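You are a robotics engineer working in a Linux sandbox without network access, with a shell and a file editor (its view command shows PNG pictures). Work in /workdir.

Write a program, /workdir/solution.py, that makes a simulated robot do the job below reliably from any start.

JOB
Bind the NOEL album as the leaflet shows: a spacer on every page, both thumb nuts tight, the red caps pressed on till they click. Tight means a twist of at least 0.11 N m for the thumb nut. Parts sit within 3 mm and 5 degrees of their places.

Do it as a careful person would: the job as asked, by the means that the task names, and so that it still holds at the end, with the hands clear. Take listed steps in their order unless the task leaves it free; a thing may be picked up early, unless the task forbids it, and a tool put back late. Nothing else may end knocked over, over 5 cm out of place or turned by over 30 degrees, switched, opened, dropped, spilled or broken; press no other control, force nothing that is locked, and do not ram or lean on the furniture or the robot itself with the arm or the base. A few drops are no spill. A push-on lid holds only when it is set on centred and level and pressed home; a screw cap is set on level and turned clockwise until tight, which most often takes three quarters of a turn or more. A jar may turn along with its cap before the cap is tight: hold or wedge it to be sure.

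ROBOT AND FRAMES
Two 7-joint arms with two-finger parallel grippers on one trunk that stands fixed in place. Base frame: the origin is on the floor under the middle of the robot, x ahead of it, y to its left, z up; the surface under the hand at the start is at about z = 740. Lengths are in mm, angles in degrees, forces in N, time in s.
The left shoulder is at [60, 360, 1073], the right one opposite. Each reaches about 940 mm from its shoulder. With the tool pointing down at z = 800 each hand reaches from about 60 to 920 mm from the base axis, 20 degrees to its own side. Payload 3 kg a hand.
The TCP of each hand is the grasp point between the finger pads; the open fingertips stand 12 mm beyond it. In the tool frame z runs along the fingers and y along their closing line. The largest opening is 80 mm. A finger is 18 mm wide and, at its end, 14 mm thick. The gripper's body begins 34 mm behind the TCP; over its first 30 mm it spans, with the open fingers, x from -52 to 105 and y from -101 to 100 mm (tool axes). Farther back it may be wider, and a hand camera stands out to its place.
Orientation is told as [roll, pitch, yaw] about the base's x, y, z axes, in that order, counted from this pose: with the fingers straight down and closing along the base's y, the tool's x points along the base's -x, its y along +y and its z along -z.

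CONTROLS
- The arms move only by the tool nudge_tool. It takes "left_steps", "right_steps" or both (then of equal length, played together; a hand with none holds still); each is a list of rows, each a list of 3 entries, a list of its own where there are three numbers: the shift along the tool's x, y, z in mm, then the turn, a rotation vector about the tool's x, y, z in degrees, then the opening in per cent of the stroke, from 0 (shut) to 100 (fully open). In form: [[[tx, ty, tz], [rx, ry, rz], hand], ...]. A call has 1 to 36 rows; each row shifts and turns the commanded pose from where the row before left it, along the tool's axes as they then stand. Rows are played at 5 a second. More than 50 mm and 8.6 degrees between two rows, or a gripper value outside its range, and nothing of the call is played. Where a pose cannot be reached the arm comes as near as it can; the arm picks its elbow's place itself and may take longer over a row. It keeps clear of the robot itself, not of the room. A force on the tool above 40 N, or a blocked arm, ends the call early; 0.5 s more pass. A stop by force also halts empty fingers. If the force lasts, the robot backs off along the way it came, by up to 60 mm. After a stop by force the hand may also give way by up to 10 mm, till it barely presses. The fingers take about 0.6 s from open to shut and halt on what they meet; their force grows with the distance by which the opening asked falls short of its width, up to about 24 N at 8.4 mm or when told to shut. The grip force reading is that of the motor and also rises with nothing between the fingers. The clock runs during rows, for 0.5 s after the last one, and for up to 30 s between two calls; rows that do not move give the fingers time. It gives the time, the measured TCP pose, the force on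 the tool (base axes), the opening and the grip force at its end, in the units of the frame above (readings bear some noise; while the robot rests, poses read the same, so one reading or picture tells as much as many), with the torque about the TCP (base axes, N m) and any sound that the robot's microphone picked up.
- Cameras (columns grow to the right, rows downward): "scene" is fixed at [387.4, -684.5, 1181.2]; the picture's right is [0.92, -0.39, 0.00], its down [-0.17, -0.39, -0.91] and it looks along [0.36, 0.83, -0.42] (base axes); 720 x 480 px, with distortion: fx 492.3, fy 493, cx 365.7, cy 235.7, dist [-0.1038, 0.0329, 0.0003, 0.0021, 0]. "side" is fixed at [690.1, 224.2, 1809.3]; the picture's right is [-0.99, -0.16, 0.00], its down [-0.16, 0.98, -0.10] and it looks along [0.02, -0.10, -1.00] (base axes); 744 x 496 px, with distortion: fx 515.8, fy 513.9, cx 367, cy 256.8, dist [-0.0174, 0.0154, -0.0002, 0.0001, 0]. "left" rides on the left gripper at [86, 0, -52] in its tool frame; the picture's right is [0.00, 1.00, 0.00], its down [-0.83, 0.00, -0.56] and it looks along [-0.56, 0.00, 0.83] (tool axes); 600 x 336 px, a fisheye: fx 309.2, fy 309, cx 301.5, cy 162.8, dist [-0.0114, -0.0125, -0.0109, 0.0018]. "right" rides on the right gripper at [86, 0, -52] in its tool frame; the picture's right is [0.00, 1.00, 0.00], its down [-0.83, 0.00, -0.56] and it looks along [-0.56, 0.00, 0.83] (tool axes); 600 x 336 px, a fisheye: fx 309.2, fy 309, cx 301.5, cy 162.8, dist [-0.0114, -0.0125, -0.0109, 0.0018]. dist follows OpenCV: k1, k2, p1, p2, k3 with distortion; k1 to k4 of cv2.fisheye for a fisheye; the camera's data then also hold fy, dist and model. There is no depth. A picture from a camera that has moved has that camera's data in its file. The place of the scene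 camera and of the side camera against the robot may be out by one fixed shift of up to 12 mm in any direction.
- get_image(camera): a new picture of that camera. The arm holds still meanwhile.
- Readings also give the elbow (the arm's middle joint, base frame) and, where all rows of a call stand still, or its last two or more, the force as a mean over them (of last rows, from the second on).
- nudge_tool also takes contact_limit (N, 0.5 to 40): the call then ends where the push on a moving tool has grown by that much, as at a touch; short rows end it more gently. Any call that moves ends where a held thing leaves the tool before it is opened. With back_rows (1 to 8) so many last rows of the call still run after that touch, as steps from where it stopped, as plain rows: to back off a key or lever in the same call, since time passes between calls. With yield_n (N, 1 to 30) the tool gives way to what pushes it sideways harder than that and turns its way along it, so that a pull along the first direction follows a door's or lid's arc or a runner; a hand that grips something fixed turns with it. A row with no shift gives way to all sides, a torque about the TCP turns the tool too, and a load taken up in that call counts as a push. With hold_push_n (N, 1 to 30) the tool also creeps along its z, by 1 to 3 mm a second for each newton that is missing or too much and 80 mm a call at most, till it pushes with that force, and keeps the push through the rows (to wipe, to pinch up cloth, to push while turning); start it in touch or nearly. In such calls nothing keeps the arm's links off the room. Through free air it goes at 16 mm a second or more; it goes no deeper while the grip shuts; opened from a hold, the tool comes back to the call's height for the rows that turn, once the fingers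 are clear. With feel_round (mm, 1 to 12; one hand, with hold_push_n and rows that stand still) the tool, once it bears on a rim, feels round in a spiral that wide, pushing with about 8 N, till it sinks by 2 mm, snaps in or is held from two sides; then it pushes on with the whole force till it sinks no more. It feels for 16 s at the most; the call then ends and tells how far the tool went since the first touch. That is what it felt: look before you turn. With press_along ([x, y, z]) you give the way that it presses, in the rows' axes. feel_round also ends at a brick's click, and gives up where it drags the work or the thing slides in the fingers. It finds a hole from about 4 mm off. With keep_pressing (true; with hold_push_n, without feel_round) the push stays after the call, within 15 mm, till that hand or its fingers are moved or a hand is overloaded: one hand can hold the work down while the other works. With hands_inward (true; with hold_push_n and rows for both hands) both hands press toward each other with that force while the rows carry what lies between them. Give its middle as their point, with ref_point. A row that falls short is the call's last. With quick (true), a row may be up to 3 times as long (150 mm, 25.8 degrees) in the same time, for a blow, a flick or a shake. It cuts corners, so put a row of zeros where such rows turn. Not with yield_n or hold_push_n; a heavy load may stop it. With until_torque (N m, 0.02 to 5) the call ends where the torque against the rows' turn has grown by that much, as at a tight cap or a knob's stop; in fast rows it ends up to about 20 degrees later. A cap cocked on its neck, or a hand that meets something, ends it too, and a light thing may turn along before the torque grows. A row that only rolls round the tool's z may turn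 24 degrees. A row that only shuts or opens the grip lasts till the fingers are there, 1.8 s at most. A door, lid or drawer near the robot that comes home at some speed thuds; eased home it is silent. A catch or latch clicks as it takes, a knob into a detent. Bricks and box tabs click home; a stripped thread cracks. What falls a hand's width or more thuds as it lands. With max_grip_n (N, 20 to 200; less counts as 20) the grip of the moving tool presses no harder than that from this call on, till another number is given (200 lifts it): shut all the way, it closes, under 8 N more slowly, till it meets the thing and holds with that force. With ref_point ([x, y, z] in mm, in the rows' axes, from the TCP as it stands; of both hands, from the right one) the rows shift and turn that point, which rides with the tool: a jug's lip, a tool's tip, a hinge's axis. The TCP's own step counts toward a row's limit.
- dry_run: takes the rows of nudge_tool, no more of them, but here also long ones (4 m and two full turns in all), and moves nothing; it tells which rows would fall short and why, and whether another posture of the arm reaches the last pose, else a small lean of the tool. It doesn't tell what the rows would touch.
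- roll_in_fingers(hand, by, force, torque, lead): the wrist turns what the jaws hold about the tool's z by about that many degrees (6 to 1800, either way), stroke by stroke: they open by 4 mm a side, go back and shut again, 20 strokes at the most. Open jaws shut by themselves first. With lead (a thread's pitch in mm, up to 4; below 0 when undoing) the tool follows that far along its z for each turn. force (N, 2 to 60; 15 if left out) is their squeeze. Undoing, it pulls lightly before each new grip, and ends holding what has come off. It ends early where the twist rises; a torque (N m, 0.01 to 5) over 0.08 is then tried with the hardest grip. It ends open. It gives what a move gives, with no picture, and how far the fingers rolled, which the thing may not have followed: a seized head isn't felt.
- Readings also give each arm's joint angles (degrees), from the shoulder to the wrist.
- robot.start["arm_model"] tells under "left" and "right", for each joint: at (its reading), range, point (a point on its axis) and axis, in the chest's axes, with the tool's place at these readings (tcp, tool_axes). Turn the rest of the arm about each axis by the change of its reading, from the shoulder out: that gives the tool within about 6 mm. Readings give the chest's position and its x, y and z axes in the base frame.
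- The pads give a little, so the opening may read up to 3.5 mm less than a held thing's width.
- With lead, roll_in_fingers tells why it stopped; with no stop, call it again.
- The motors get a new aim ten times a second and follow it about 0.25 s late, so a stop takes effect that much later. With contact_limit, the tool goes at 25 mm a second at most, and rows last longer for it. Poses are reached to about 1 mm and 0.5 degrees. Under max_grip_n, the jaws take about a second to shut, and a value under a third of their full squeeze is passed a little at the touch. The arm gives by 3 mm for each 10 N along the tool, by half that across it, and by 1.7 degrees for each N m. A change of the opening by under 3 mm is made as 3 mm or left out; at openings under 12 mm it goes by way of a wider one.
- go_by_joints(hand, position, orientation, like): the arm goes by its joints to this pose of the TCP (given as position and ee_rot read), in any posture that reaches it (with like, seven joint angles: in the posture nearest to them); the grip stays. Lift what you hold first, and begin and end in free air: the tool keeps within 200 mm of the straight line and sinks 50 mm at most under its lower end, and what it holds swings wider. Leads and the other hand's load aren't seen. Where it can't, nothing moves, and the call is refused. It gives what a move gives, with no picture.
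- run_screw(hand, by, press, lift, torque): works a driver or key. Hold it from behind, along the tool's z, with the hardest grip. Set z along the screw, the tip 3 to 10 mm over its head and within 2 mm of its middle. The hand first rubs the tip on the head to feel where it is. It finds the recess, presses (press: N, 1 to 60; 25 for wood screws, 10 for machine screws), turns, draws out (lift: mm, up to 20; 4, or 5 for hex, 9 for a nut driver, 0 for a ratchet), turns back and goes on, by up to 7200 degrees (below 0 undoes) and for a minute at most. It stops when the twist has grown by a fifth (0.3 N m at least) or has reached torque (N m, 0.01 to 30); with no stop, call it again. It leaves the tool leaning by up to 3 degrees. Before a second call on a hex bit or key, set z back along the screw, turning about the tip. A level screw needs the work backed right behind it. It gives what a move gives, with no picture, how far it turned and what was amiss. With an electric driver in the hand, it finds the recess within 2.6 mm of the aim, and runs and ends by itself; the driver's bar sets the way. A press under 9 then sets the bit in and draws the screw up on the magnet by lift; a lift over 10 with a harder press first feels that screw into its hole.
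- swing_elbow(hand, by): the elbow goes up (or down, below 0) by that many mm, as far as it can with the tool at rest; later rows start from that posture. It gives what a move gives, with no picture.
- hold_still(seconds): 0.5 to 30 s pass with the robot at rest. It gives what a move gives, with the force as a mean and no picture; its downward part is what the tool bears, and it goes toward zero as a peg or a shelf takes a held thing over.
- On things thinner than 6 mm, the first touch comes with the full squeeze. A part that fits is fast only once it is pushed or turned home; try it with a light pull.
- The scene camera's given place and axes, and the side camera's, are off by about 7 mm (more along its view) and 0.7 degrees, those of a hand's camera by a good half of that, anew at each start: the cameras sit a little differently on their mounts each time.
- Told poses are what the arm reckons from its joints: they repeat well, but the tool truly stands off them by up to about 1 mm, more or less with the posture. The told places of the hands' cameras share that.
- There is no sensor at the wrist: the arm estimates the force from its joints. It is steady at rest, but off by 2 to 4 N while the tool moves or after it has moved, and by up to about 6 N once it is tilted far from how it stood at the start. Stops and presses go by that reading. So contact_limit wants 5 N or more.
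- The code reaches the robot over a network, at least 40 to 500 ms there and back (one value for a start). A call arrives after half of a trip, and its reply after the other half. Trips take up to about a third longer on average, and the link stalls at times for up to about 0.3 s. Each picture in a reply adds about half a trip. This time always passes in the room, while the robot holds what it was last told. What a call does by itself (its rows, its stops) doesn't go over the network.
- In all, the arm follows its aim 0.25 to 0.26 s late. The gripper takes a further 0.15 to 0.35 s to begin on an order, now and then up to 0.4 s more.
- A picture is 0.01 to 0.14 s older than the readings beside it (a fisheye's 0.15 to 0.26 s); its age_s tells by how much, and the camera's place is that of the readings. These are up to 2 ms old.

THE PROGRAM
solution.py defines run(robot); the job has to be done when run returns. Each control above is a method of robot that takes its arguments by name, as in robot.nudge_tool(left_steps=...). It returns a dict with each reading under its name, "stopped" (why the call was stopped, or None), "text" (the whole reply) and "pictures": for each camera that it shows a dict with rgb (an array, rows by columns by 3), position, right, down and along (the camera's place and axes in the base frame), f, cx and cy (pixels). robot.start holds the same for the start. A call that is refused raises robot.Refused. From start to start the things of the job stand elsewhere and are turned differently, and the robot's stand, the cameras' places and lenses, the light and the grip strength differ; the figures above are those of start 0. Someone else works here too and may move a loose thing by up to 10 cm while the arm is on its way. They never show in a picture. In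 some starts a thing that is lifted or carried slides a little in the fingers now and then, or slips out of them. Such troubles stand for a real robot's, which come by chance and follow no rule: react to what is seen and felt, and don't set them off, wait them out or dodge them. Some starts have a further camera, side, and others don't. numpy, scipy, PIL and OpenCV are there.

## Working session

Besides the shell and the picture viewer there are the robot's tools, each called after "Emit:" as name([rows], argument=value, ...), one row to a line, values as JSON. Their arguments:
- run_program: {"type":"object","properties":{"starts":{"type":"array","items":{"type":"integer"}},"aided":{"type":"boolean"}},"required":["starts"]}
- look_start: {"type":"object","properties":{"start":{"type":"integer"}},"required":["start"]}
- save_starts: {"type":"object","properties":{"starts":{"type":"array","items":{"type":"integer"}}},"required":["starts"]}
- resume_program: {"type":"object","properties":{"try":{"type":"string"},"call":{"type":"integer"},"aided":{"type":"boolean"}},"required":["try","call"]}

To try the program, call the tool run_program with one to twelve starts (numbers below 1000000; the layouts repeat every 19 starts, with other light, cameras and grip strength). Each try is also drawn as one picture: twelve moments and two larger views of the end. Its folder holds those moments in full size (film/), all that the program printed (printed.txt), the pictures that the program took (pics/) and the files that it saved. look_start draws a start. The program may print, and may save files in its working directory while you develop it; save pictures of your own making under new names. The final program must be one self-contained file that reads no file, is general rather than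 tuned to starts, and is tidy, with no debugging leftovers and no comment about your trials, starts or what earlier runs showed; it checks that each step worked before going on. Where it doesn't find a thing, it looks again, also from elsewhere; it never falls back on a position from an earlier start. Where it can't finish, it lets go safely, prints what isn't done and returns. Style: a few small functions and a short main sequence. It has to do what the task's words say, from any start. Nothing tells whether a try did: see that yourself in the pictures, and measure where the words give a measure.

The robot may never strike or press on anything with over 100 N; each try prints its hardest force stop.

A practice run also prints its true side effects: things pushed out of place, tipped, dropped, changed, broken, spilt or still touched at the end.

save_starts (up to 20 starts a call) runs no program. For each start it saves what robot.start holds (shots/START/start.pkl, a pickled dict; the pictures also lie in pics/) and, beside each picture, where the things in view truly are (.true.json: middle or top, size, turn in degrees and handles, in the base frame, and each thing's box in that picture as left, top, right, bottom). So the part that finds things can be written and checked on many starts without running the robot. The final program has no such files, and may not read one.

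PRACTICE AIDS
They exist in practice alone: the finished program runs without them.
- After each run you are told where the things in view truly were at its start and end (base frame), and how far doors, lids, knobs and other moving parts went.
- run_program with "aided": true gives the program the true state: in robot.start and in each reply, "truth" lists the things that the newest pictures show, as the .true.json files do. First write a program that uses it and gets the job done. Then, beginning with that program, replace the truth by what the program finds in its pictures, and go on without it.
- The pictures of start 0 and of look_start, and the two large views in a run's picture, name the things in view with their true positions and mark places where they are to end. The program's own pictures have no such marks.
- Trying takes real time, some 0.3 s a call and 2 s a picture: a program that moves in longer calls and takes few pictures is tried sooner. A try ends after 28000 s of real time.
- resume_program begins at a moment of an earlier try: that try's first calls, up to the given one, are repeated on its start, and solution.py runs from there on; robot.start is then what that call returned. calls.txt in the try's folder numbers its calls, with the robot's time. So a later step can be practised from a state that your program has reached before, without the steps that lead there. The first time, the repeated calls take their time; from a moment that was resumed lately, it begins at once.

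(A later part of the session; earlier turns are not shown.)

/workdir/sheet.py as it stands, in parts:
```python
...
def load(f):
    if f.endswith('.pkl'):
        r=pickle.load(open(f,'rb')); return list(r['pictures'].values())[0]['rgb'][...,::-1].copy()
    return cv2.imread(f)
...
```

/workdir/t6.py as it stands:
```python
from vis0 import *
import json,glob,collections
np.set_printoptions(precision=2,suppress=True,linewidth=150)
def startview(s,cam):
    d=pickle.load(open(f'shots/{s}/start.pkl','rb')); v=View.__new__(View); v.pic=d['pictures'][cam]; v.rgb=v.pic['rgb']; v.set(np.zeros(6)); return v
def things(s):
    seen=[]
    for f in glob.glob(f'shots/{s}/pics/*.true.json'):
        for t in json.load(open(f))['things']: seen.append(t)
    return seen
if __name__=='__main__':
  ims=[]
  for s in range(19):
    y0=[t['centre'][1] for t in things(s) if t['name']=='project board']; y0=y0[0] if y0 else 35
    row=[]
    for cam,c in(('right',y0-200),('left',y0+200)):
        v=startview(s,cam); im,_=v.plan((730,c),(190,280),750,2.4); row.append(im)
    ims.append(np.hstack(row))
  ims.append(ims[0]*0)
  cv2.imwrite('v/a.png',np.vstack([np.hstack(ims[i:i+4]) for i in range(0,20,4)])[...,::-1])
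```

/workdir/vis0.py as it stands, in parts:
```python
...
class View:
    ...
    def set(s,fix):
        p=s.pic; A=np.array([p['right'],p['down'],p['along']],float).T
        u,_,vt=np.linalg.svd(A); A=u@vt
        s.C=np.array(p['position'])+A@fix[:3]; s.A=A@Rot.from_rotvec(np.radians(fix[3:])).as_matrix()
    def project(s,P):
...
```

View /workdir/v/a.png

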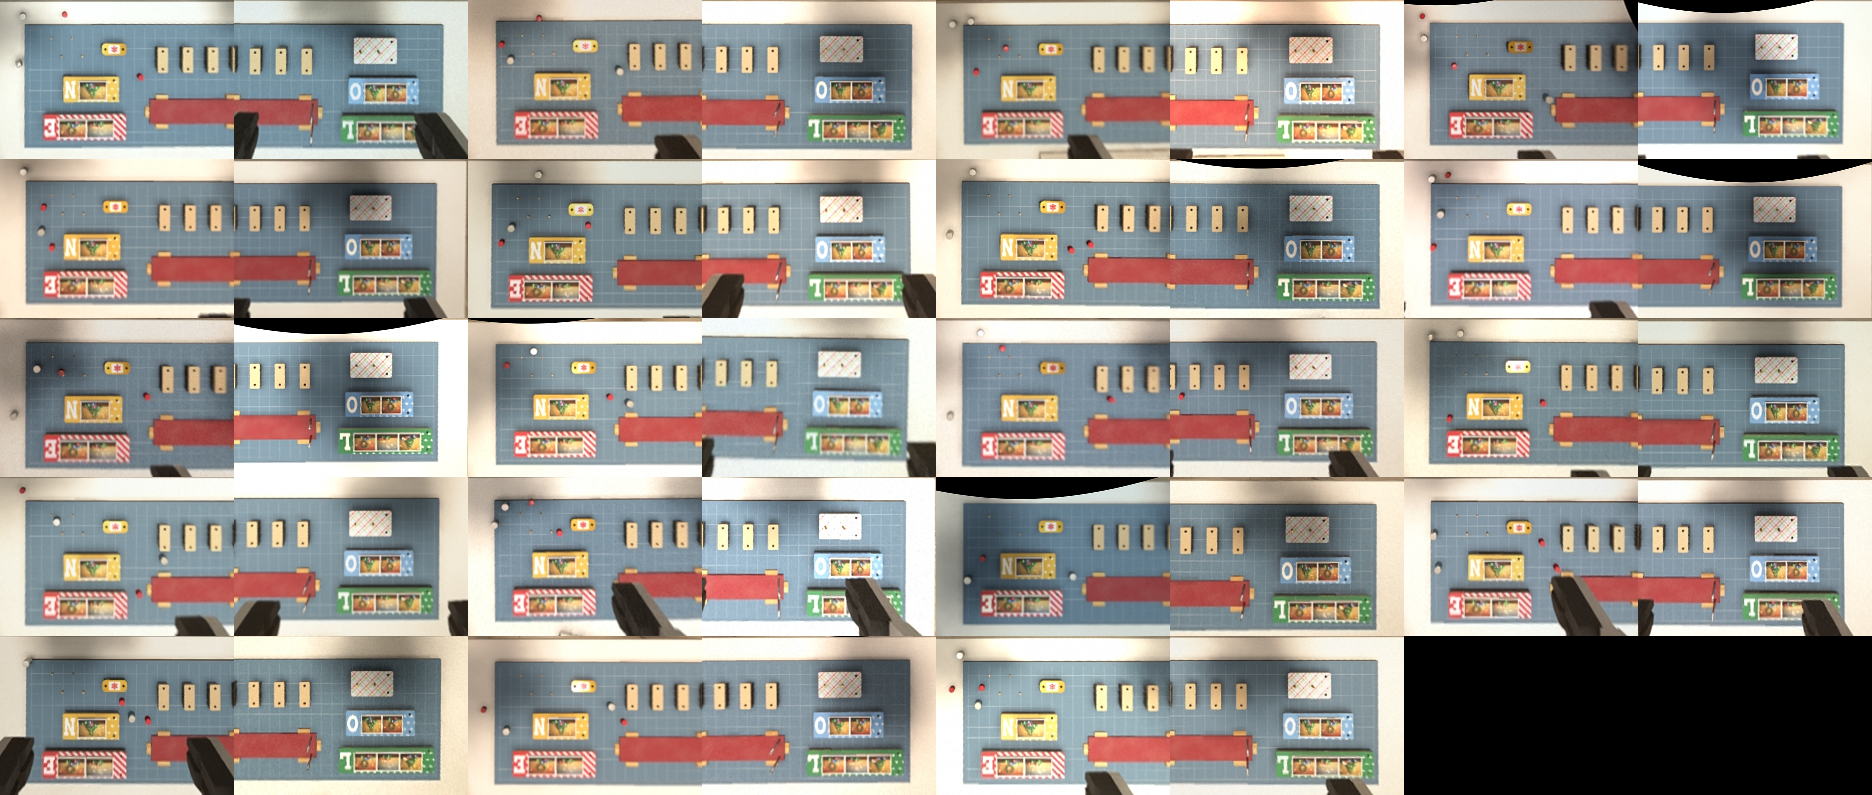

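```bash
cd /workdir; cat > t7.py <<'E'
from vis0 import *
from t6 import things
ims=[]
for s in range(19):
    d=pickle.load(open(f'shots/{s}/start.pkl','rb')); p=d['pictures']['side']
    y0=[t['centre'][1] for t in things(s) if t['name']=='project board']; y0=y0[0] if y0 else 35
    X,Y=np.meshgrid(np.arange(500,1150,3.),np.arange(-650,550,3.)+y0,indexing='ij'); P=np.stack([X,Y,X*0+741],-1).reshape(-1,3)
    q=(P-p['position'])@np.array([p['right'],p['down'],p['along']]).T
    uv=cv2.projectPoints(q,np.zeros(3),np.zeros(3),np.array([[p['f'],0,p['cx']],[0,p['fy'],p['cy']],[0,0,1]]),np.array(p['dist'],float))[0].reshape(*X.shape,2).astype(np.float32)
    im=cv2.remap(p['rgb'],uv[...,0],uv[...,1],cv2.INTER_LINEAR)
    for x in (550,900,950,1000): im[(x-500)//3,::3]=(255,0,0)
    cv2.putText(im,str(s),(5,20),0,0.7,(255,0,0),2)
    ims.append(im)
    print(s,[(t['name'],t['centre'],t['size']) for t in things(s) if t['name'] not in('album page','spacer strip','thumb nut','brad cap','label plate','plaid front cover','project board','album back cover')][:1],end=' ')
ims.append(ims[0]*0)
cv2.imwrite('v/a.png',np.vstack([np.hstack(ims[i:i+4]) for i in range(0,20,4)])[...,::-1])
E
python3 t7.py
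```

```text
0 [] 1 [] 2 [] 3 [] 4 [] 5 [] 6 [] 7 [] 8 [] 9 [] 10 [] 11 [] 12 [] 13 [] 14 [] 15 [] 16 [] 17 [] 18 [] 
```

View /workdir/v/a.png

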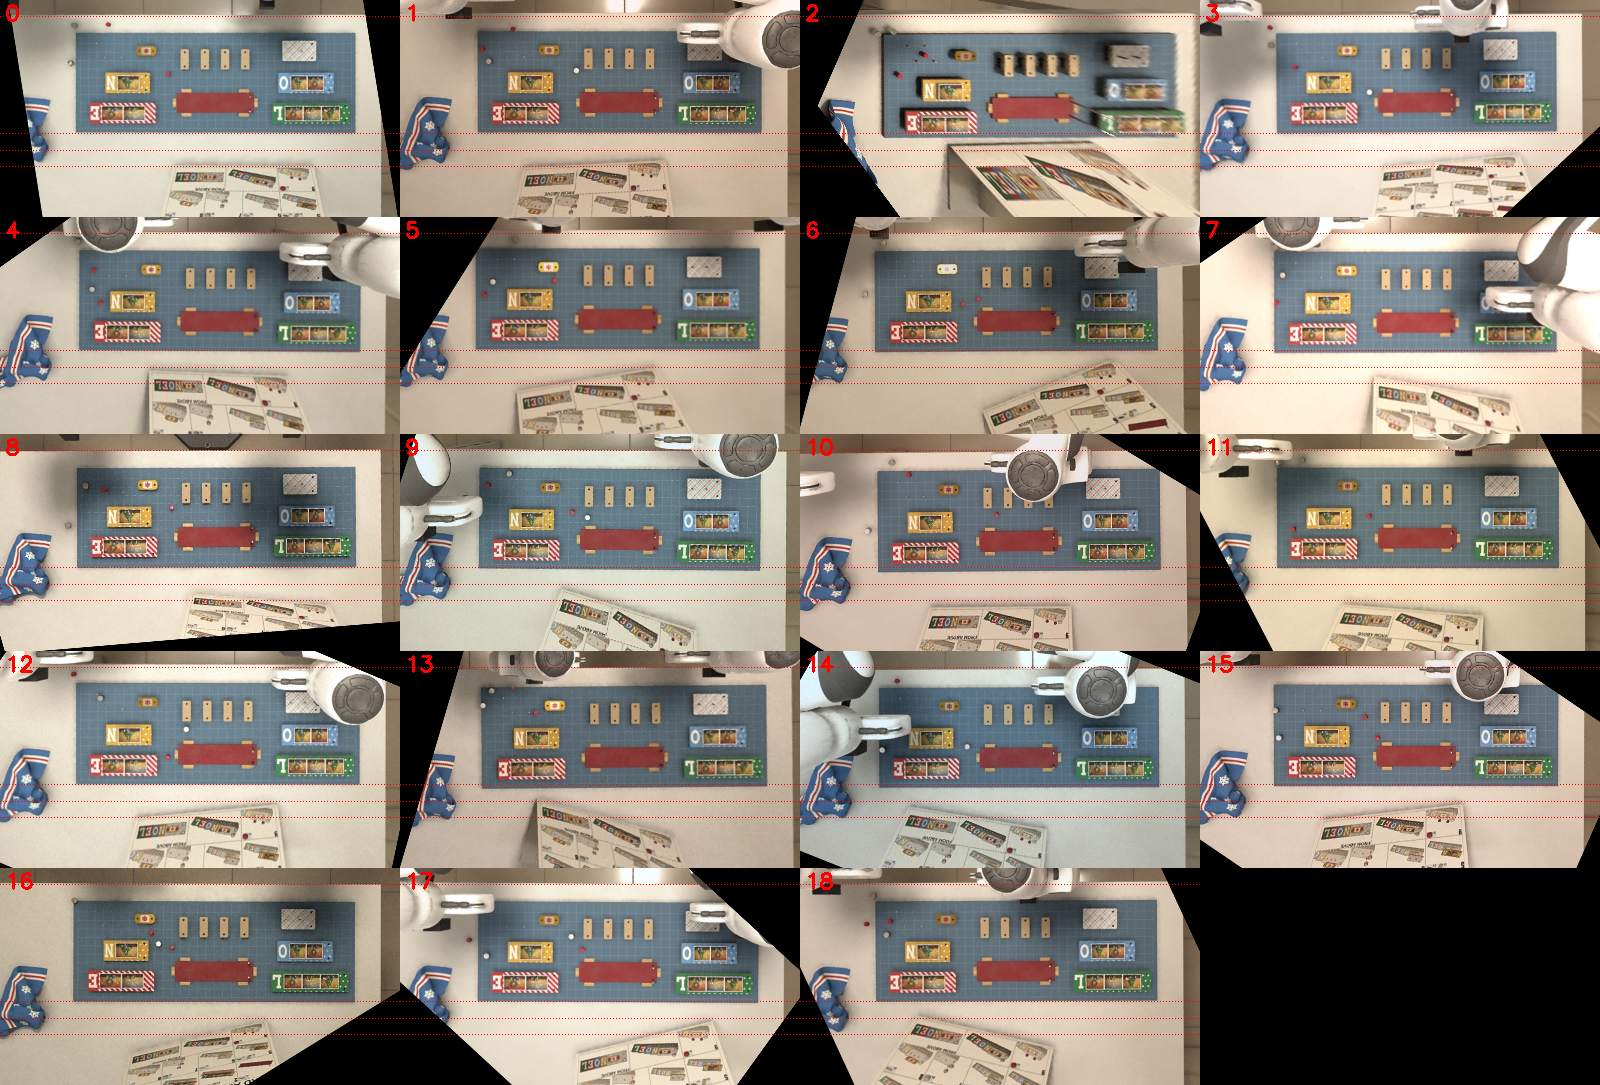

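```bash
cd /workdir; cat > src/a_geom.py <<'E'
"""Bind the NOEL album. Lengths are in mm, angles in degrees, poses are 4x4 matrices."""
import itertools
from dataclasses import dataclass

import cv2
import numpy as np
from scipy import ndimage, optimize
from scipy.spatial.transform import Rotation

inv, norm = np.linalg.inv, np.linalg.norm


class Trouble(Exception):
    """A step did not go as planned."""


# ------------------------------------------------------------------ poses

def shift(x=0.0, y=0.0, z=0.0):
    pose = np.eye(4)
    pose[:3, 3] = x, y, z
    return pose


def spin(x=0.0, y=0.0, z=0.0):
    pose = np.eye(4)
    pose[:3, :3] = Rotation.from_rotvec([x, y, z], degrees=True).as_matrix()
    return pose


def step(six):
    return shift(*six[:3]) @ spin(*six[3:])


def six_of(pose):
    return np.r_[pose[:3, 3], Rotation.from_matrix(pose[:3, :3]).as_rotvec(degrees=True)]


def frame(point, yaw=0.0):
    return shift(*point) @ spin(z=yaw)


def carry(pose, points):
    return np.asarray(points, float) @ pose[:3, :3].T + pose[:3, 3]


def about(point, turn):
    """The motion that applies a turn about a fixed point."""
    return shift(*point) @ turn @ shift(*-np.asarray(point))


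def lean_and_yaw(pose):
    """Split an orientation into spin(*lean) @ spin(z=yaw), with a level lean vector."""
    axis = np.cross([0, 0, 1], pose[:3, 2])
    lean = axis / (norm(axis) + 1e-12) * tilt_of(pose)
    level = spin(*-lean) @ pose
    return lean, np.degrees(np.arctan2(level[1, 0], level[0, 0]))


def tilt_of(pose):
    return np.degrees(np.arccos(np.clip(pose[2, 2], -1, 1)))


def yaw_of(pose):
    return np.degrees(np.arctan2(pose[1, 0], pose[0, 0]))


def levelled(pose):
    return frame(pose[:3, 3], yaw_of(pose))


def wrap(angle):
    return (angle + 180) % 360 - 180


DOWN = spin(y=180)  # turns a frame with z up into a tool frame that points down


# ------------------------------------------------------------------ the kit

BOARD_TOP, TABLE_TOP = 746.0, 740.0  # each hand shifts its heights so that these hold
BOARD_SIZE, GRID = (840, 300), 25.4
REST = 7.0            # height of the rests on which the flat parts are laid out
PITCH = 21.0          # half the distance between two holes, posts or brads
POST, BRAD = 36.0, 7.0
BLUE, WHITE, DARK = (88, 120, 145), (240, 238, 228), (25, 28, 30)


@dataclass(eq=False)
class Flat:
    """A flat part. Its origin is on its top face between the holes; x runs to the free end."""
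    name: str
    ends: tuple
    half: float
    thick: float
    colour: tuple
    corner: float = 4.0
    holes: tuple = ((0, -PITCH), (0, PITCH))
    photo: tuple = None
    pose: np.ndarray = None

    @property
    def middle(self):
        return sum(self.ends) / 2


@dataclass(eq=False)
class Knob:
    """A nut or a cap. Its origin is at its mouth; z runs to the closed end."""
    name: str
    radius: float
    height: float
    pose: np.ndarray = None

    @property
    def centre(self):
        return carry(self.pose, [0, 0, self.height / 2])


def page(letter, length, colour):
    return Flat(f"page {letter}", (-12, length - 12), 30, 3, colour, photo=(18, length - 46))


def make_kit():
    back = Flat("back cover", (-12, 220), 30, 2, (175, 70, 75), corner=0.1, holes=())
    pages = [page("L", 228, (65, 135, 80)), page("E", 196, (215, 135, 135)),
             page("O", 164, (115, 165, 210)), page("N", 132, (215, 175, 80))]
    spacers = [Flat("spacer", (-12, 12), 30, 4, (220, 190, 140)) for _ in pages]
    cover = Flat("front cover", (-12, 88), 30, 3, (220, 212, 208))
    label = Flat("label", (-29, 29), 14, 2, (215, 185, 100), corner=9,
                 holes=((-PITCH, 0), (PITCH, 0)))
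    return back, pages, spacers, cover, label


def ring(centre, radius, z, count):
    """Points and tangents of a level circle."""
    a = (np.arange(count) + 0.5) * 2 * np.pi / count
    return np.c_[centre[0] + radius * np.cos(a), centre[1] + radius * np.sin(a), np.full(count, z),
                 -np.sin(a), np.cos(a), np.zeros(count)]


def line(a, b, spacing=2.0):
    a, b = np.array(a, float), np.array(b, float)
    count = max(1, int(norm(b - a) / spacing))
    points = a + np.outer((np.arange(count) + 0.5) / count, b - a)
    return np.c_[points, np.tile((b - a) / norm(b - a), (count, 1))]


def outline(ends, half, corner, z):
    """Points and tangents of a rounded rectangle, anticlockwise."""
    (x0, x1), y, r = ends, half, corner
    pieces = [line((x0 + r, -y, z), (x1 - r, -y, z)), line((x1, r - y, z), (x1, y - r, z)),
              line((x1 - r, y, z), (x0 + r, y, z)), line((x0, y - r, z), (x0, r - y, z))]
    count = int(r * 0.8)
    if count:
        for k, centre in enumerate([(x1 - r, y - r), (x0 + r, y - r), (x0 + r, r - y), (x1 - r, r - y)]):
            pieces.append(ring(centre, r, z, 4 * count)[k * count:(k + 1) * count])
    return np.vstack(pieces)


def facing(edges, eye):
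    """Those edge points of an anticlockwise outline whose wall the eye sees."""
    outward = np.c_[edges[:, 4], -edges[:, 3]]
    return edges[(outward * (eye[:2] - edges[:, :2])).sum(1) > 0]


def flanks(centre, radius, z0, z1, eye, spacing=1.0):
    """The two lines along which an upright cylinder stands out against its background."""
    to_eye = eye[:2] - centre
    a = np.arctan2(to_eye[1], to_eye[0])
    b = np.arccos(min(1.0, radius / norm(to_eye)))
    feet = [centre + radius * np.array([np.cos(c), np.sin(c)]) for c in (a - b, a + b)]
    return np.vstack([line((*foot, z0), (*foot, z1), spacing) for foot in feet])


def flat_edges(part, eye):
    """The edges of a flat part as seen from eye (in its frame), as rows of point and tangent."""
    pieces = [outline(part.ends, part.half, part.corner, 0),
              facing(outline(part.ends, part.half, part.corner, -part.thick), eye)]
    pieces += [ring(hole, 2.9, 0, 24) for hole in part.holes]
    if part.photo:
        pieces += [outline(part.photo, 22, 0.1, 3)]
    if part.name == "label":
        pieces += [outline((-13.5, 13.5), 10.5, 1.5, 0)]
    if part.name == "back cover":
        pieces += [post_edges(eye, 2)]
    return np.vstack(pieces)


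def post_edges(eye, bottom):
    pieces = []
    for post in np.array([[0, -PITCH], [0, PITCH]]):
        tip = ring(post, 1.6, POST, 12)
        pieces += [flanks(post, 2.5, bottom, POST - 1.5, eye), facing(tip, 2 * np.r_[post, 0] - eye)]
    return np.vstack(pieces)


def knob_edges(knob, eye):
    r, h, axis = knob.radius, knob.height, np.zeros(2)
    pieces = [flanks(axis, r, 1, h - 1, eye)]
    for z, rim, seen in ((h, h - 0.8, eye[2] > h), (0, 0.8, eye[2] < 0)):
        if seen:
            pieces += [ring(axis, r - 0.9, z, 40)]
        else:
            pieces += [facing(ring(axis, r, rim, 40), eye)]
    if eye[2] < 0:
        pieces += [ring(axis, 3.0, 0, 16)]
    return np.vstack(pieces)


def edges_of(part):
    return lambda eye: (knob_edges if isinstance(part, Knob) else flat_edges)(part, eye)


def sketch(part, res, rim=7):
    """A rough picture of a flat part on the board, from above; rows run along its x."""
    fine = 4
    size = np.ceil(np.array([part.ends[1] - part.ends[0] + 2 * rim, 2 * (part.half + rim)]) / res).astype(int)
    x, y = [(np.arange(n * fine) - (n * fine - 1) / 2) * res / fine for n in size]
    x, y = np.meshgrid(x + part.middle, y, indexing="ij")

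    def box(x0, x1, y0, y1):
        return (x > x0) & (x < x1) & (y > y0) & (y < y1)

    picture = np.full(x.shape + (3,), BLUE, np.float32) * 0.85
    picture[box(*part.ends, -part.half, part.half)] = part.colour
    if part.photo:
        x0, x1 = part.photo
        picture[box(x0, x1, -22, 22)] = WHITE
        picture[box(x0 + 1.5, x1 - 1.5, -20.5, 20.5)] = 150, 120, 70
        picture[box(x0 + 1.5, x1 - 1.5, -20.5, -9)] = 85, 70, 60
        picture[box(x1 + 5, x1 + 30, -20, 20)] = (np.array(part.colour) + WHITE) / 2
    if part.name == "label":
        picture[box(-13.5, 13.5, -10.5, 10.5)] = WHITE
        picture[np.hypot(x, y) < 7.5] = 220, 150, 150
    for hole in part.holes:
        picture[np.hypot(x - hole[0], y - hole[1]) < 3] = DARK
    return cv2.resize(picture, tuple(size[::-1]), interpolation=cv2.INTER_AREA)

E
cat > src/b_vision.py <<'E'

# ------------------------------------------------------------------ seeing

class View:
    """A picture of a hand camera, with the poses of that camera and of its tool."""

    def __init__(self, picture, camera, tool, width):
        self.lens = picture
        self.rgb = picture["rgb"].astype(np.float32)
        self.camera, self.tool = camera, tool
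        rows, columns = self.rgb.shape[:2]
        self.clear = np.zeros((rows, columns), np.uint8)
        cv2.circle(self.clear, (columns // 2, rows // 2), int(1.02 * picture["f"]), 1, -1)
        self.clear[:2] = self.clear[-2:] = self.clear[:, :2] = self.clear[:, -2:] = 0
        for side in (-1, 1):
            for xs, ys, zs in (((-10, 10), (-0.5, 15.5), (-9, 13)), ((-13, 13), (7, 29), (-45, -8))):
                corners = [(x, side * (width / 2 + y), z) for x in xs for y in ys for z in zs]
                hull = cv2.convexHull(self.project(carry(tool, corners)).astype(np.int32))
                cv2.fillConvexPoly(self.clear, hull, 0)

    def bend(self, angle):
        return angle * (1 + sum(k * angle ** (2 * i + 2) for i, k in enumerate(self.lens["dist"])))

    def project(self, points, camera=None):
        q = carry(inv(self.camera if camera is None else camera), points)
        r = np.hypot(q[..., 0], q[..., 1]) + 1e-9
        scale = self.bend(np.minimum(np.arctan2(r, q[..., 2]), 1.3)) / r
        return np.stack([self.lens["f"] * scale * q[..., 0] + self.lens["cx"],
                         self.lens["fy"] * scale * q[..., 1] + self.lens["cy"]], -1)

    def sample(self, image, pixels, how=cv2.INTER_LINEAR):
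        pixels = pixels.astype(np.float32)
        return cv2.remap(image, pixels[..., 0], pixels[..., 1], how)

    def sees(self, pixels):
        return self.sample(self.clear, np.atleast_3d(pixels.T).T, cv2.INTER_NEAREST).reshape(pixels.shape[:-1]) > 0

    def plan(self, pose, half, res):
        """The picture laid onto the xy plane of pose: image, where it is valid, and its points."""
        x, y = np.meshgrid(*[np.arange(-int(h / res), int(h / res) + 1) * res for h in half], indexing="ij")
        points = carry(pose, np.stack([x, y, 0 * x], -1))
        pixels = self.project(points)
        spread = res * self.lens["f"] / abs(self.camera[2, 3] - pose[2, 3])
        rgb = cv2.GaussianBlur(self.rgb, (0, 0), 0.35 * spread) if spread > 1.5 else self.rgb
        return self.sample(rgb, pixels), self.sees(pixels), points

    def eye(self, pose):
        return carry(inv(pose), self.camera[:3, 3])

    def contrast(self):
        """Colour gradients along columns and rows, relative to the brightness nearby."""
        smooth = cv2.GaussianBlur(self.rgb, (0, 0), 0.9)
        level = cv2.GaussianBlur(self.rgb.mean(2), (0, 0), 5)[..., None] + 25
        return [np.gradient(smooth, axis=axis) / level for axis in (1, 0)]


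def edge_pixels(view, edges, pose):
    """Where edge points lie in the picture, and their normals there."""
    pixels = view.project(carry(pose, edges[:, :3]))
    along = view.project(carry(pose, edges[:, :3] + 0.1 * edges[:, 3:])) - pixels
    along /= norm(along, axis=1, keepdims=True) + 1e-9
    return pixels, along[:, ::-1] * [1, -1]


def edge_strength(view, contrast, pixels, normals):
    """The colour step across the normals, less a part of the step along them."""
    gu, gv = (view.sample(g, pixels) for g in contrast)
    nu, nv = normals[..., :1], normals[..., 1:]
    return np.maximum(norm(gu * nu + gv * nv, axis=-1) - 0.7 * norm(gu * nv - gv * nu, axis=-1), 0)


def search(view, model, pose, reach):
    """Of the poses within reach (six bounds, in the part's axes), the one most backed by edges."""
    edges = model(view.eye(pose))
    pixels, normals = edge_pixels(view, edges, pose)
    near = view.sees(pixels)
    if near.sum() < 12:
        return pose
    keep = np.flatnonzero(near)[::1 + near.sum() // 260]
    points, normals, contrast = edges[keep, :3], normals[keep], view.contrast()
    grain = 3.0 * norm(view.eye(pose)) / view.lens["f"]
    strides = [grain] * 3 + [np.degrees(grain / np.percentile(norm(points, axis=1), 80))] * 3
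    axes = [np.linspace(-r, r, 2 * int(np.ceil(r / s)) + 1) for r, s in zip(reach, strides)]
    shifts = np.array(list(itertools.product(*axes[:3])))
    best = []
    for turn in itertools.product(*axes[3:]):
        pixels = view.project(carry(pose, carry(spin(*turn), points) + shifts[:, None]))
        strength = edge_strength(view, contrast, pixels, normals) * view.sees(pixels)
        score = (strength / (strength + 0.04)).mean(1)
        best.append((score.max(), tuple(shifts[score.argmax()]) + turn))
    return pose @ step(max(best)[1])


def refine(views, model, pose, doubt):
    """Pull a pose onto the edges nearby. Gives it with the share of the edges that agree."""
    start, offsets = pose, np.arange(-7, 7.1, 0.25)
    contrasts = [view.contrast() for view in views]
    prior = np.diag(1 / np.square(doubt))
    for blur in (2.5, 1.8, 1.2, 0.8, 0.6):
        slopes, peaks = [], []
        for view, contrast in zip(views, contrasts):
            edges = model(view.eye(pose))
            edges = edges[view.sees(view.project(carry(pose, edges[:, :3])))]
            if len(edges) < 12:
                return start, 0.0
            pixels, normals = edge_pixels(view, edges, pose)
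            moved = [view.project(carry(pose @ step(d), edges[:, :3])) - pixels for d in 0.01 * np.eye(6)]
            slopes.append(np.stack([(m * normals).sum(1) for m in moved], 1) / 0.01)
            s = edge_strength(view, contrast, pixels[:, None] + offsets[:, None] * normals[:, None], normals[:, None])
            s = ndimage.gaussian_filter1d(s, 1.5, axis=1)
            peaks.append((s == ndimage.maximum_filter1d(s, 7, axis=1)) * s ** 2 / (s ** 2 + 0.025 ** 2))
        slopes, peaks, change = np.vstack(slopes), np.vstack(peaks), np.zeros(6)
        for _ in range(8):
            pull = peaks * np.exp(-0.5 * ((offsets - (slopes @ change)[:, None]) / blur) ** 2)
            total = pull.sum(1)
            weight, target = total / (total + 0.25), pull @ offsets / (total + 1e-9)
            change = np.linalg.solve(slopes.T @ (weight[:, None] * slopes) / 4 + prior,
                                     slopes.T @ (weight * target) / 4 - prior @ six_of(inv(start) @ pose))
        pose = pose @ step(change)
    return pose, float(np.minimum(total, 1).mean())


def fit(view, part, pose, reach, doubt):
    model = edges_of(part)
    return refine([view], model, search(view, model, pose, reach), doubt)


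def blueness(image):
    return np.log((image[..., 2] + 8) / (image[..., 0] + 8))


def crossings(view, pose):
    """Points near pose where two lines of the board's grid cross; pose gives their direction."""
    res = 0.5
    image, valid, points = view.plan(pose, (110, 110), res)
    grey = np.log(image.sum(2) + 10)
    across = -ndimage.gaussian_filter(grey, (1.6, 8), order=(2, 0))
    along = -ndimage.gaussian_filter(grey, (8, 1.6), order=(0, 2))
    bare = ndimage.minimum_filter(valid & (blueness(cv2.blur(image, (5, 5))) > 0.04), 25, mode="constant")
    both = np.minimum(across, along)
    found = []
    for i, j in np.argwhere((both == ndimage.maximum_filter(both, 31)) & (both > 0.003) & bare):
        peak = [(a - c) / (2 * (a - 2 * b + c) - 1e-9) for a, b, c in (across[i - 1:i + 2, j], along[i, j - 1:j + 2])]
        if max(np.abs(peak)) < 1.5:
            found.append(points[i, j] + pose[:3, :2] @ peak * res)
    return np.array(found).reshape(-1, 3)


def match(view, part, centre, half, count=1):
    """Rough poses of a flat part near centre, best first, with their likeness to its sketch."""
    res = 2.0 if part.photo or not part.holes else 1.5
    template = cv2.GaussianBlur(sketch(part, res), (0, 0), 0.7)
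    image, valid, points = view.plan(frame(centre), (half, half), res)
    image[~valid] = np.median(image[valid], 0) if valid.any() else 0
    size, middle = image.shape[0], (np.array(template.shape[:2]) - 1) / 2
    found = []
    for yaw in range(0, 180, 5):
        turn = cv2.getRotationMatrix2D(((size - 1) / 2,) * 2, -yaw, 1)
        turned = cv2.warpAffine(image, turn, (size, size), borderMode=cv2.BORDER_REPLICATE)
        for flip in (0, 180):
            likeness = cv2.matchTemplate(turned, template[::-1, ::-1].copy() if flip else template, cv2.TM_CCOEFF_NORMED)
            for _ in range(count + 1):
                _, best, _, (j, i) = cv2.minMaxLoc(likeness)
                cv2.circle(likeness, (j, i), int(20 / res), -1, -1)
                x, y = (np.array([i, j]) + middle - (size - 1) / 2) * res
                found.append((best, frame(centre, yaw) @ shift(x, y) @ spin(z=flip)))
    kept = []
    for likeness, pose in sorted(found, key=lambda f: -f[0]):
        if all(norm(pose[:2, 3] - other[:2, 3]) > 22 for _, other in kept):
            kept.append((likeness, pose))
        if len(kept) == count:
            break
    return [(likeness, pose @ shift(-part.middle)) for likeness, pose in kept]

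E
cat > t8.py <<'E'
import pickle,time,sys
exec(open('src/a_geom.py').read()); exec(open('src/b_vision.py').read())
np.set_printoptions(precision=2,suppress=True,linewidth=170)
def told(p):
    T=np.eye(4); A=np.array([p['right'],p['down'],p['along']],float).T; u,_,vt=np.linalg.svd(A); T[:3,:3]=u@vt; T[:3,3]=p['position']; return T
def load(f,fix):
    r=pickle.load(open(f,'rb')); p=list(r['pictures'].values())[0]; T=np.eye(4); T[:3,:3]=r['R']; T[:3,3]=r['p']
    return View(p,shift(z=1.6)@told(p)@step(fix),shift(z=1.6)@T,r['w'])
def draw(v,model,pose,s=2):
    im=cv2.resize(np.clip(v.rgb*(0.6+0.4*v.clear[...,None])/np.percentile(v.rgb,97),0,1)**0.7*255,None,fx=s,fy=s,interpolation=cv2.INTER_CUBIC).clip(0,255).astype(np.uint8)
    for u in v.project(carry(pose,model(v.eye(pose))[:,:3])): cv2.circle(im,tuple(((u+0.5)*s-0.5).round().astype(int)),1,(255,0,255),-1)
    return im
def desc(T): return np.r_[T[:3,3],lean_and_yaw(T)[0][:2],lean_and_yaw(T)[1]]
if __name__=='__main__':
    back,pages,spacers,cover,label=make_kit(); fix=np.load('v/fix.npy')
    for f,part,p in [('003_start0/L2',pages[0],(840,522,756)),('003_start0/L3',cover,(655,423,756)),('003_start0/L4',spacers[0],(680,225,757)),('004_start0/S0',spacers[0],(680,225,757)),('004_start0/G0',pages[0],(840,522,756))]+[(f'004_start0/P{i}',back,(810,239,748)) for i in range(6)]:
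        v=load(f'runs/{f}.pkl',fix); t=time.time()
        T,q=fit(v,part,frame(p,-90)@step([3,-2,0,0,0,1.5]),(6,6,0,0,0,3),(5,5,2,1,1,3)); print(f,desc(T),round(q,2),round(time.time()-t,2))
    for f,part,p in [('S1',spacers[0],(0,0,-5)),('S2',spacers[0],(0,0,-5)),('S3',spacers[0],(0,0,-5)),('G1',pages[0],(-42,0,-6)),('G2',pages[0],(-42,0,-6)),('G3',pages[0],(-42,0,-6)),('G4',pages[0],(-42,0,-6))]:
        v=load(f'runs/004_start0/{f}.pkl',fix); t=time.time()
        T,q=fit(v,part,v.tool@DOWN@frame(p),(5,0,4,0,4,0),(5,1,3,1,3,1)); print(f,six_of(inv(v.tool@DOWN)@T),round(q,2),round(time.time()-t,2))
    for s in range(19):
        from t6 import things
        y0=[t['centre'][1] for t in things(s) if t['name']=='project board']; y0=y0[0] if y0 else 35
        d=pickle.load(open(f'shots/{s}/start.pkl','rb')); out=[]; t=time.time()
        for cam,part,x,y in [('left',back,810,104),('left',pages[0],840,387),('right',pages[1],840,-189),('left',pages[2],750,340),('right',pages[3],750,-206),('left',cover,655,288),('right',label,655,-205),('left',spacers[0],680,90)]:
            p=d['pictures'][cam]; v=View(p,told(p),frame(d[cam+'_position'])@DOWN,80)
            m=match(v,part,(730,y0+(230 if cam=='left' else -230),756),300 if part is not back else 380,2 if part.name!='spacer' else 5)
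            e=[norm(T[:2,3]-[x,y0+y]) for _,T in m]; k=int(np.argmin(e))
            out.append('%s%.2f/%.2f'%('' if e[k]<15 and (k==0 or part.name=='spacer') else 'BAD%d(%d)'%(k,e[k]),m[0][0],m[-1][0]))
        print(s,*out,round(time.time()-t,1))
E
python3 t8.py
```

```text
003_start0/L2 [840.58 522.98 755.4    0.02  -0.12 -89.89] 0.59 0.11
003_start0/L3 [655.23 423.74 756.31  -0.16  -0.01 -90.12] 0.89 0.08
003_start0/L4 [680.   225.76 757.65   0.21   0.16 -89.84] 0.77 0.05
004_start0/S0 [680.08 226.12 756.99  -0.12   0.11 -90.06] 0.91 0.05
004_start0/G0 [840.49 522.54 755.79  -0.65   0.21 -90.  ] 0.6 0.11
004_start0/P0 [810.47 239.76 747.99  -0.16   0.2  -89.89] 0.7 0.08
004_start0/P1 [810.28 239.49 747.5   -0.23   0.1  -90.  ] 0.64 0.1
004_start0/P2 [810.46 239.41 747.6   -0.18   0.18 -89.99] 0.77 0.11
004_start0/P3 [810.18 239.56 747.7   -0.11  -0.07 -89.84] 0.64 0.1
004_start0/P4 [810.4  238.95 747.48  -0.26   0.11 -90.12] 0.69 0.07
004_start0/P5 [810.88 239.98 747.66  -0.3    0.13 -90.12] 0.67 0.1
S1 [-1.68  1.01 -6.48 -0.01  0.04 -0.  ] 0.89 0.05
S2 [-0.96  0.83 -6.34  0.08  0.09 -0.06] 0.79 0.05
S3 [-0.87  0.95 -6.12  0.07  0.09 -0.02] 0.81 0.05
G1 [-41.68   1.52  -7.69   0.33  -1.11  -0.73] 0.65 0.12
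G2 [-43.76  -0.31  -5.19   0.74   2.01   0.35] 0.43 0.12
G3 [-42.21   0.76  -7.41   0.72  -0.59  -0.18] 0.53 0.13
G4 [-42.04   1.33  -6.49   0.72  -0.86  -0.41] 0.54 0.13
0 BAD1(166)0.34/0.33 BAD1(7)0.44/0.41 0.67/0.49 0.76/0.49 0.83/0.54 0.88/0.66 0.90/0.76 0.93/0.54 8.4
1 BAD0(206)0.55/0.44 0.62/0.49 0.66/0.48 0.76/0.45 0.82/0.54 0.90/0.66 0.91/0.79 0.94/0.60 7.8
2 BAD1(177)0.66/0.29 0.50/0.44 0.63/0.49 0.83/0.53 0.80/0.55 0.83/0.59 0.89/0.75 0.87/0.58 7.6
3 BAD0(198)0.56/0.40 0.56/0.37 0.64/0.49 0.63/0.42 0.83/0.54 0.84/0.72 BAD1(179)0.79/0.75 0.95/0.58 7.6
4 BAD1(178)0.55/0.42 0.57/0.36 0.67/0.50 0.76/0.45 0.83/0.55 BAD0(80)0.78/0.66 0.93/0.81 0.92/0.61 7.6
5 BAD0(193)0.35/0.28 0.52/0.45 0.63/0.50 0.82/0.45 0.83/0.51 0.90/0.64 0.90/0.80 0.89/0.57 7.8
6 BAD1(175)0.54/0.43 0.56/0.38 0.61/0.49 0.65/0.48 0.81/0.51 0.82/0.64 0.89/0.78 0.93/0.59 7.9
7 BAD0(200)0.57/0.41 0.57/0.40 0.64/0.49 0.74/0.43 0.80/0.51 0.89/0.59 0.92/0.79 0.92/0.59 7.6
8 BAD0(198)0.56/0.46 0.54/0.38 0.61/0.47 BAD0(142)0.64/0.41 0.80/0.52 0.85/0.60 0.88/0.77 0.93/0.57 7.7
9 BAD1(184)0.56/0.43 0.56/0.44 0.63/0.48 0.84/0.39 0.81/0.53 0.92/0.63 0.88/0.77 0.92/0.56 7.6
10 BAD0(194)0.56/0.47 0.52/0.40 0.67/0.50 0.82/0.43 0.86/0.56 0.89/0.63 0.77/0.77 0.90/0.54 7.4
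11 BAD0(199)0.53/0.39 0.53/0.43 0.68/0.49 0.82/0.44 0.84/0.55 0.85/0.65 0.85/0.79 0.94/0.57 7.5
12 BAD1(177)0.55/0.42 0.59/0.46 0.63/0.48 0.82/0.44 0.79/0.53 0.88/0.71 0.90/0.79 0.89/0.58 7.9
13 BAD1(162)0.45/0.43 BAD0(90)0.37/0.37 0.64/0.48 0.77/0.39 0.78/0.53 0.90/0.66 0.88/0.75 0.89/0.55 7.5
14 BAD1(175)0.54/0.40 0.56/0.41 0.60/0.38 0.76/0.45 0.70/0.51 0.84/0.67 0.92/0.80 0.90/0.61 8.0
15 BAD1(170)0.41/0.36 BAD0(82)0.41/0.37 0.59/0.45 0.82/0.44 0.76/0.50 0.84/0.68 0.86/0.74 0.92/0.56 7.5
16 BAD1(174)0.54/0.36 0.63/0.46 0.64/0.46 0.82/0.45 0.80/0.52 0.87/0.67 0.90/0.78 0.94/0.60 7.7
17 BAD1(176)0.57/0.44 0.61/0.49 0.66/0.48 0.76/0.42 0.82/0.54 0.78/0.72 0.83/0.78 0.86/0.61 7.5
18 BAD1(178)0.57/0.42 0.53/0.42 0.60/0.46 0.81/0.44 0.75/0.48 0.86/0.63 0.84/0.75 0.90/0.54 7.7
```

```bash
cd /workdir; cat > t9.py <<'E'
from t8 import *
back,pages,spacers,cover,label=make_kit(); fix=np.load('v/fix.npy')
ims=[]
for f,part,p in [('G1',pages[0],(-42,0,-6)),('G2',pages[0],(-42,0,-6))]:
    v=load(f'runs/004_start0/{f}.pkl',fix)
    T,q=fit(v,part,v.tool@DOWN@frame(p),(5,0,4,0,4,0),(5,1,3,1,3,1)); ims.append(draw(v,edges_of(part),T,2.6)[270:,300:1300])
cv2.imwrite('v/a.png',np.hstack(ims)[...,::-1])
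E
python3 t9.py
```

```text
(no output)
```

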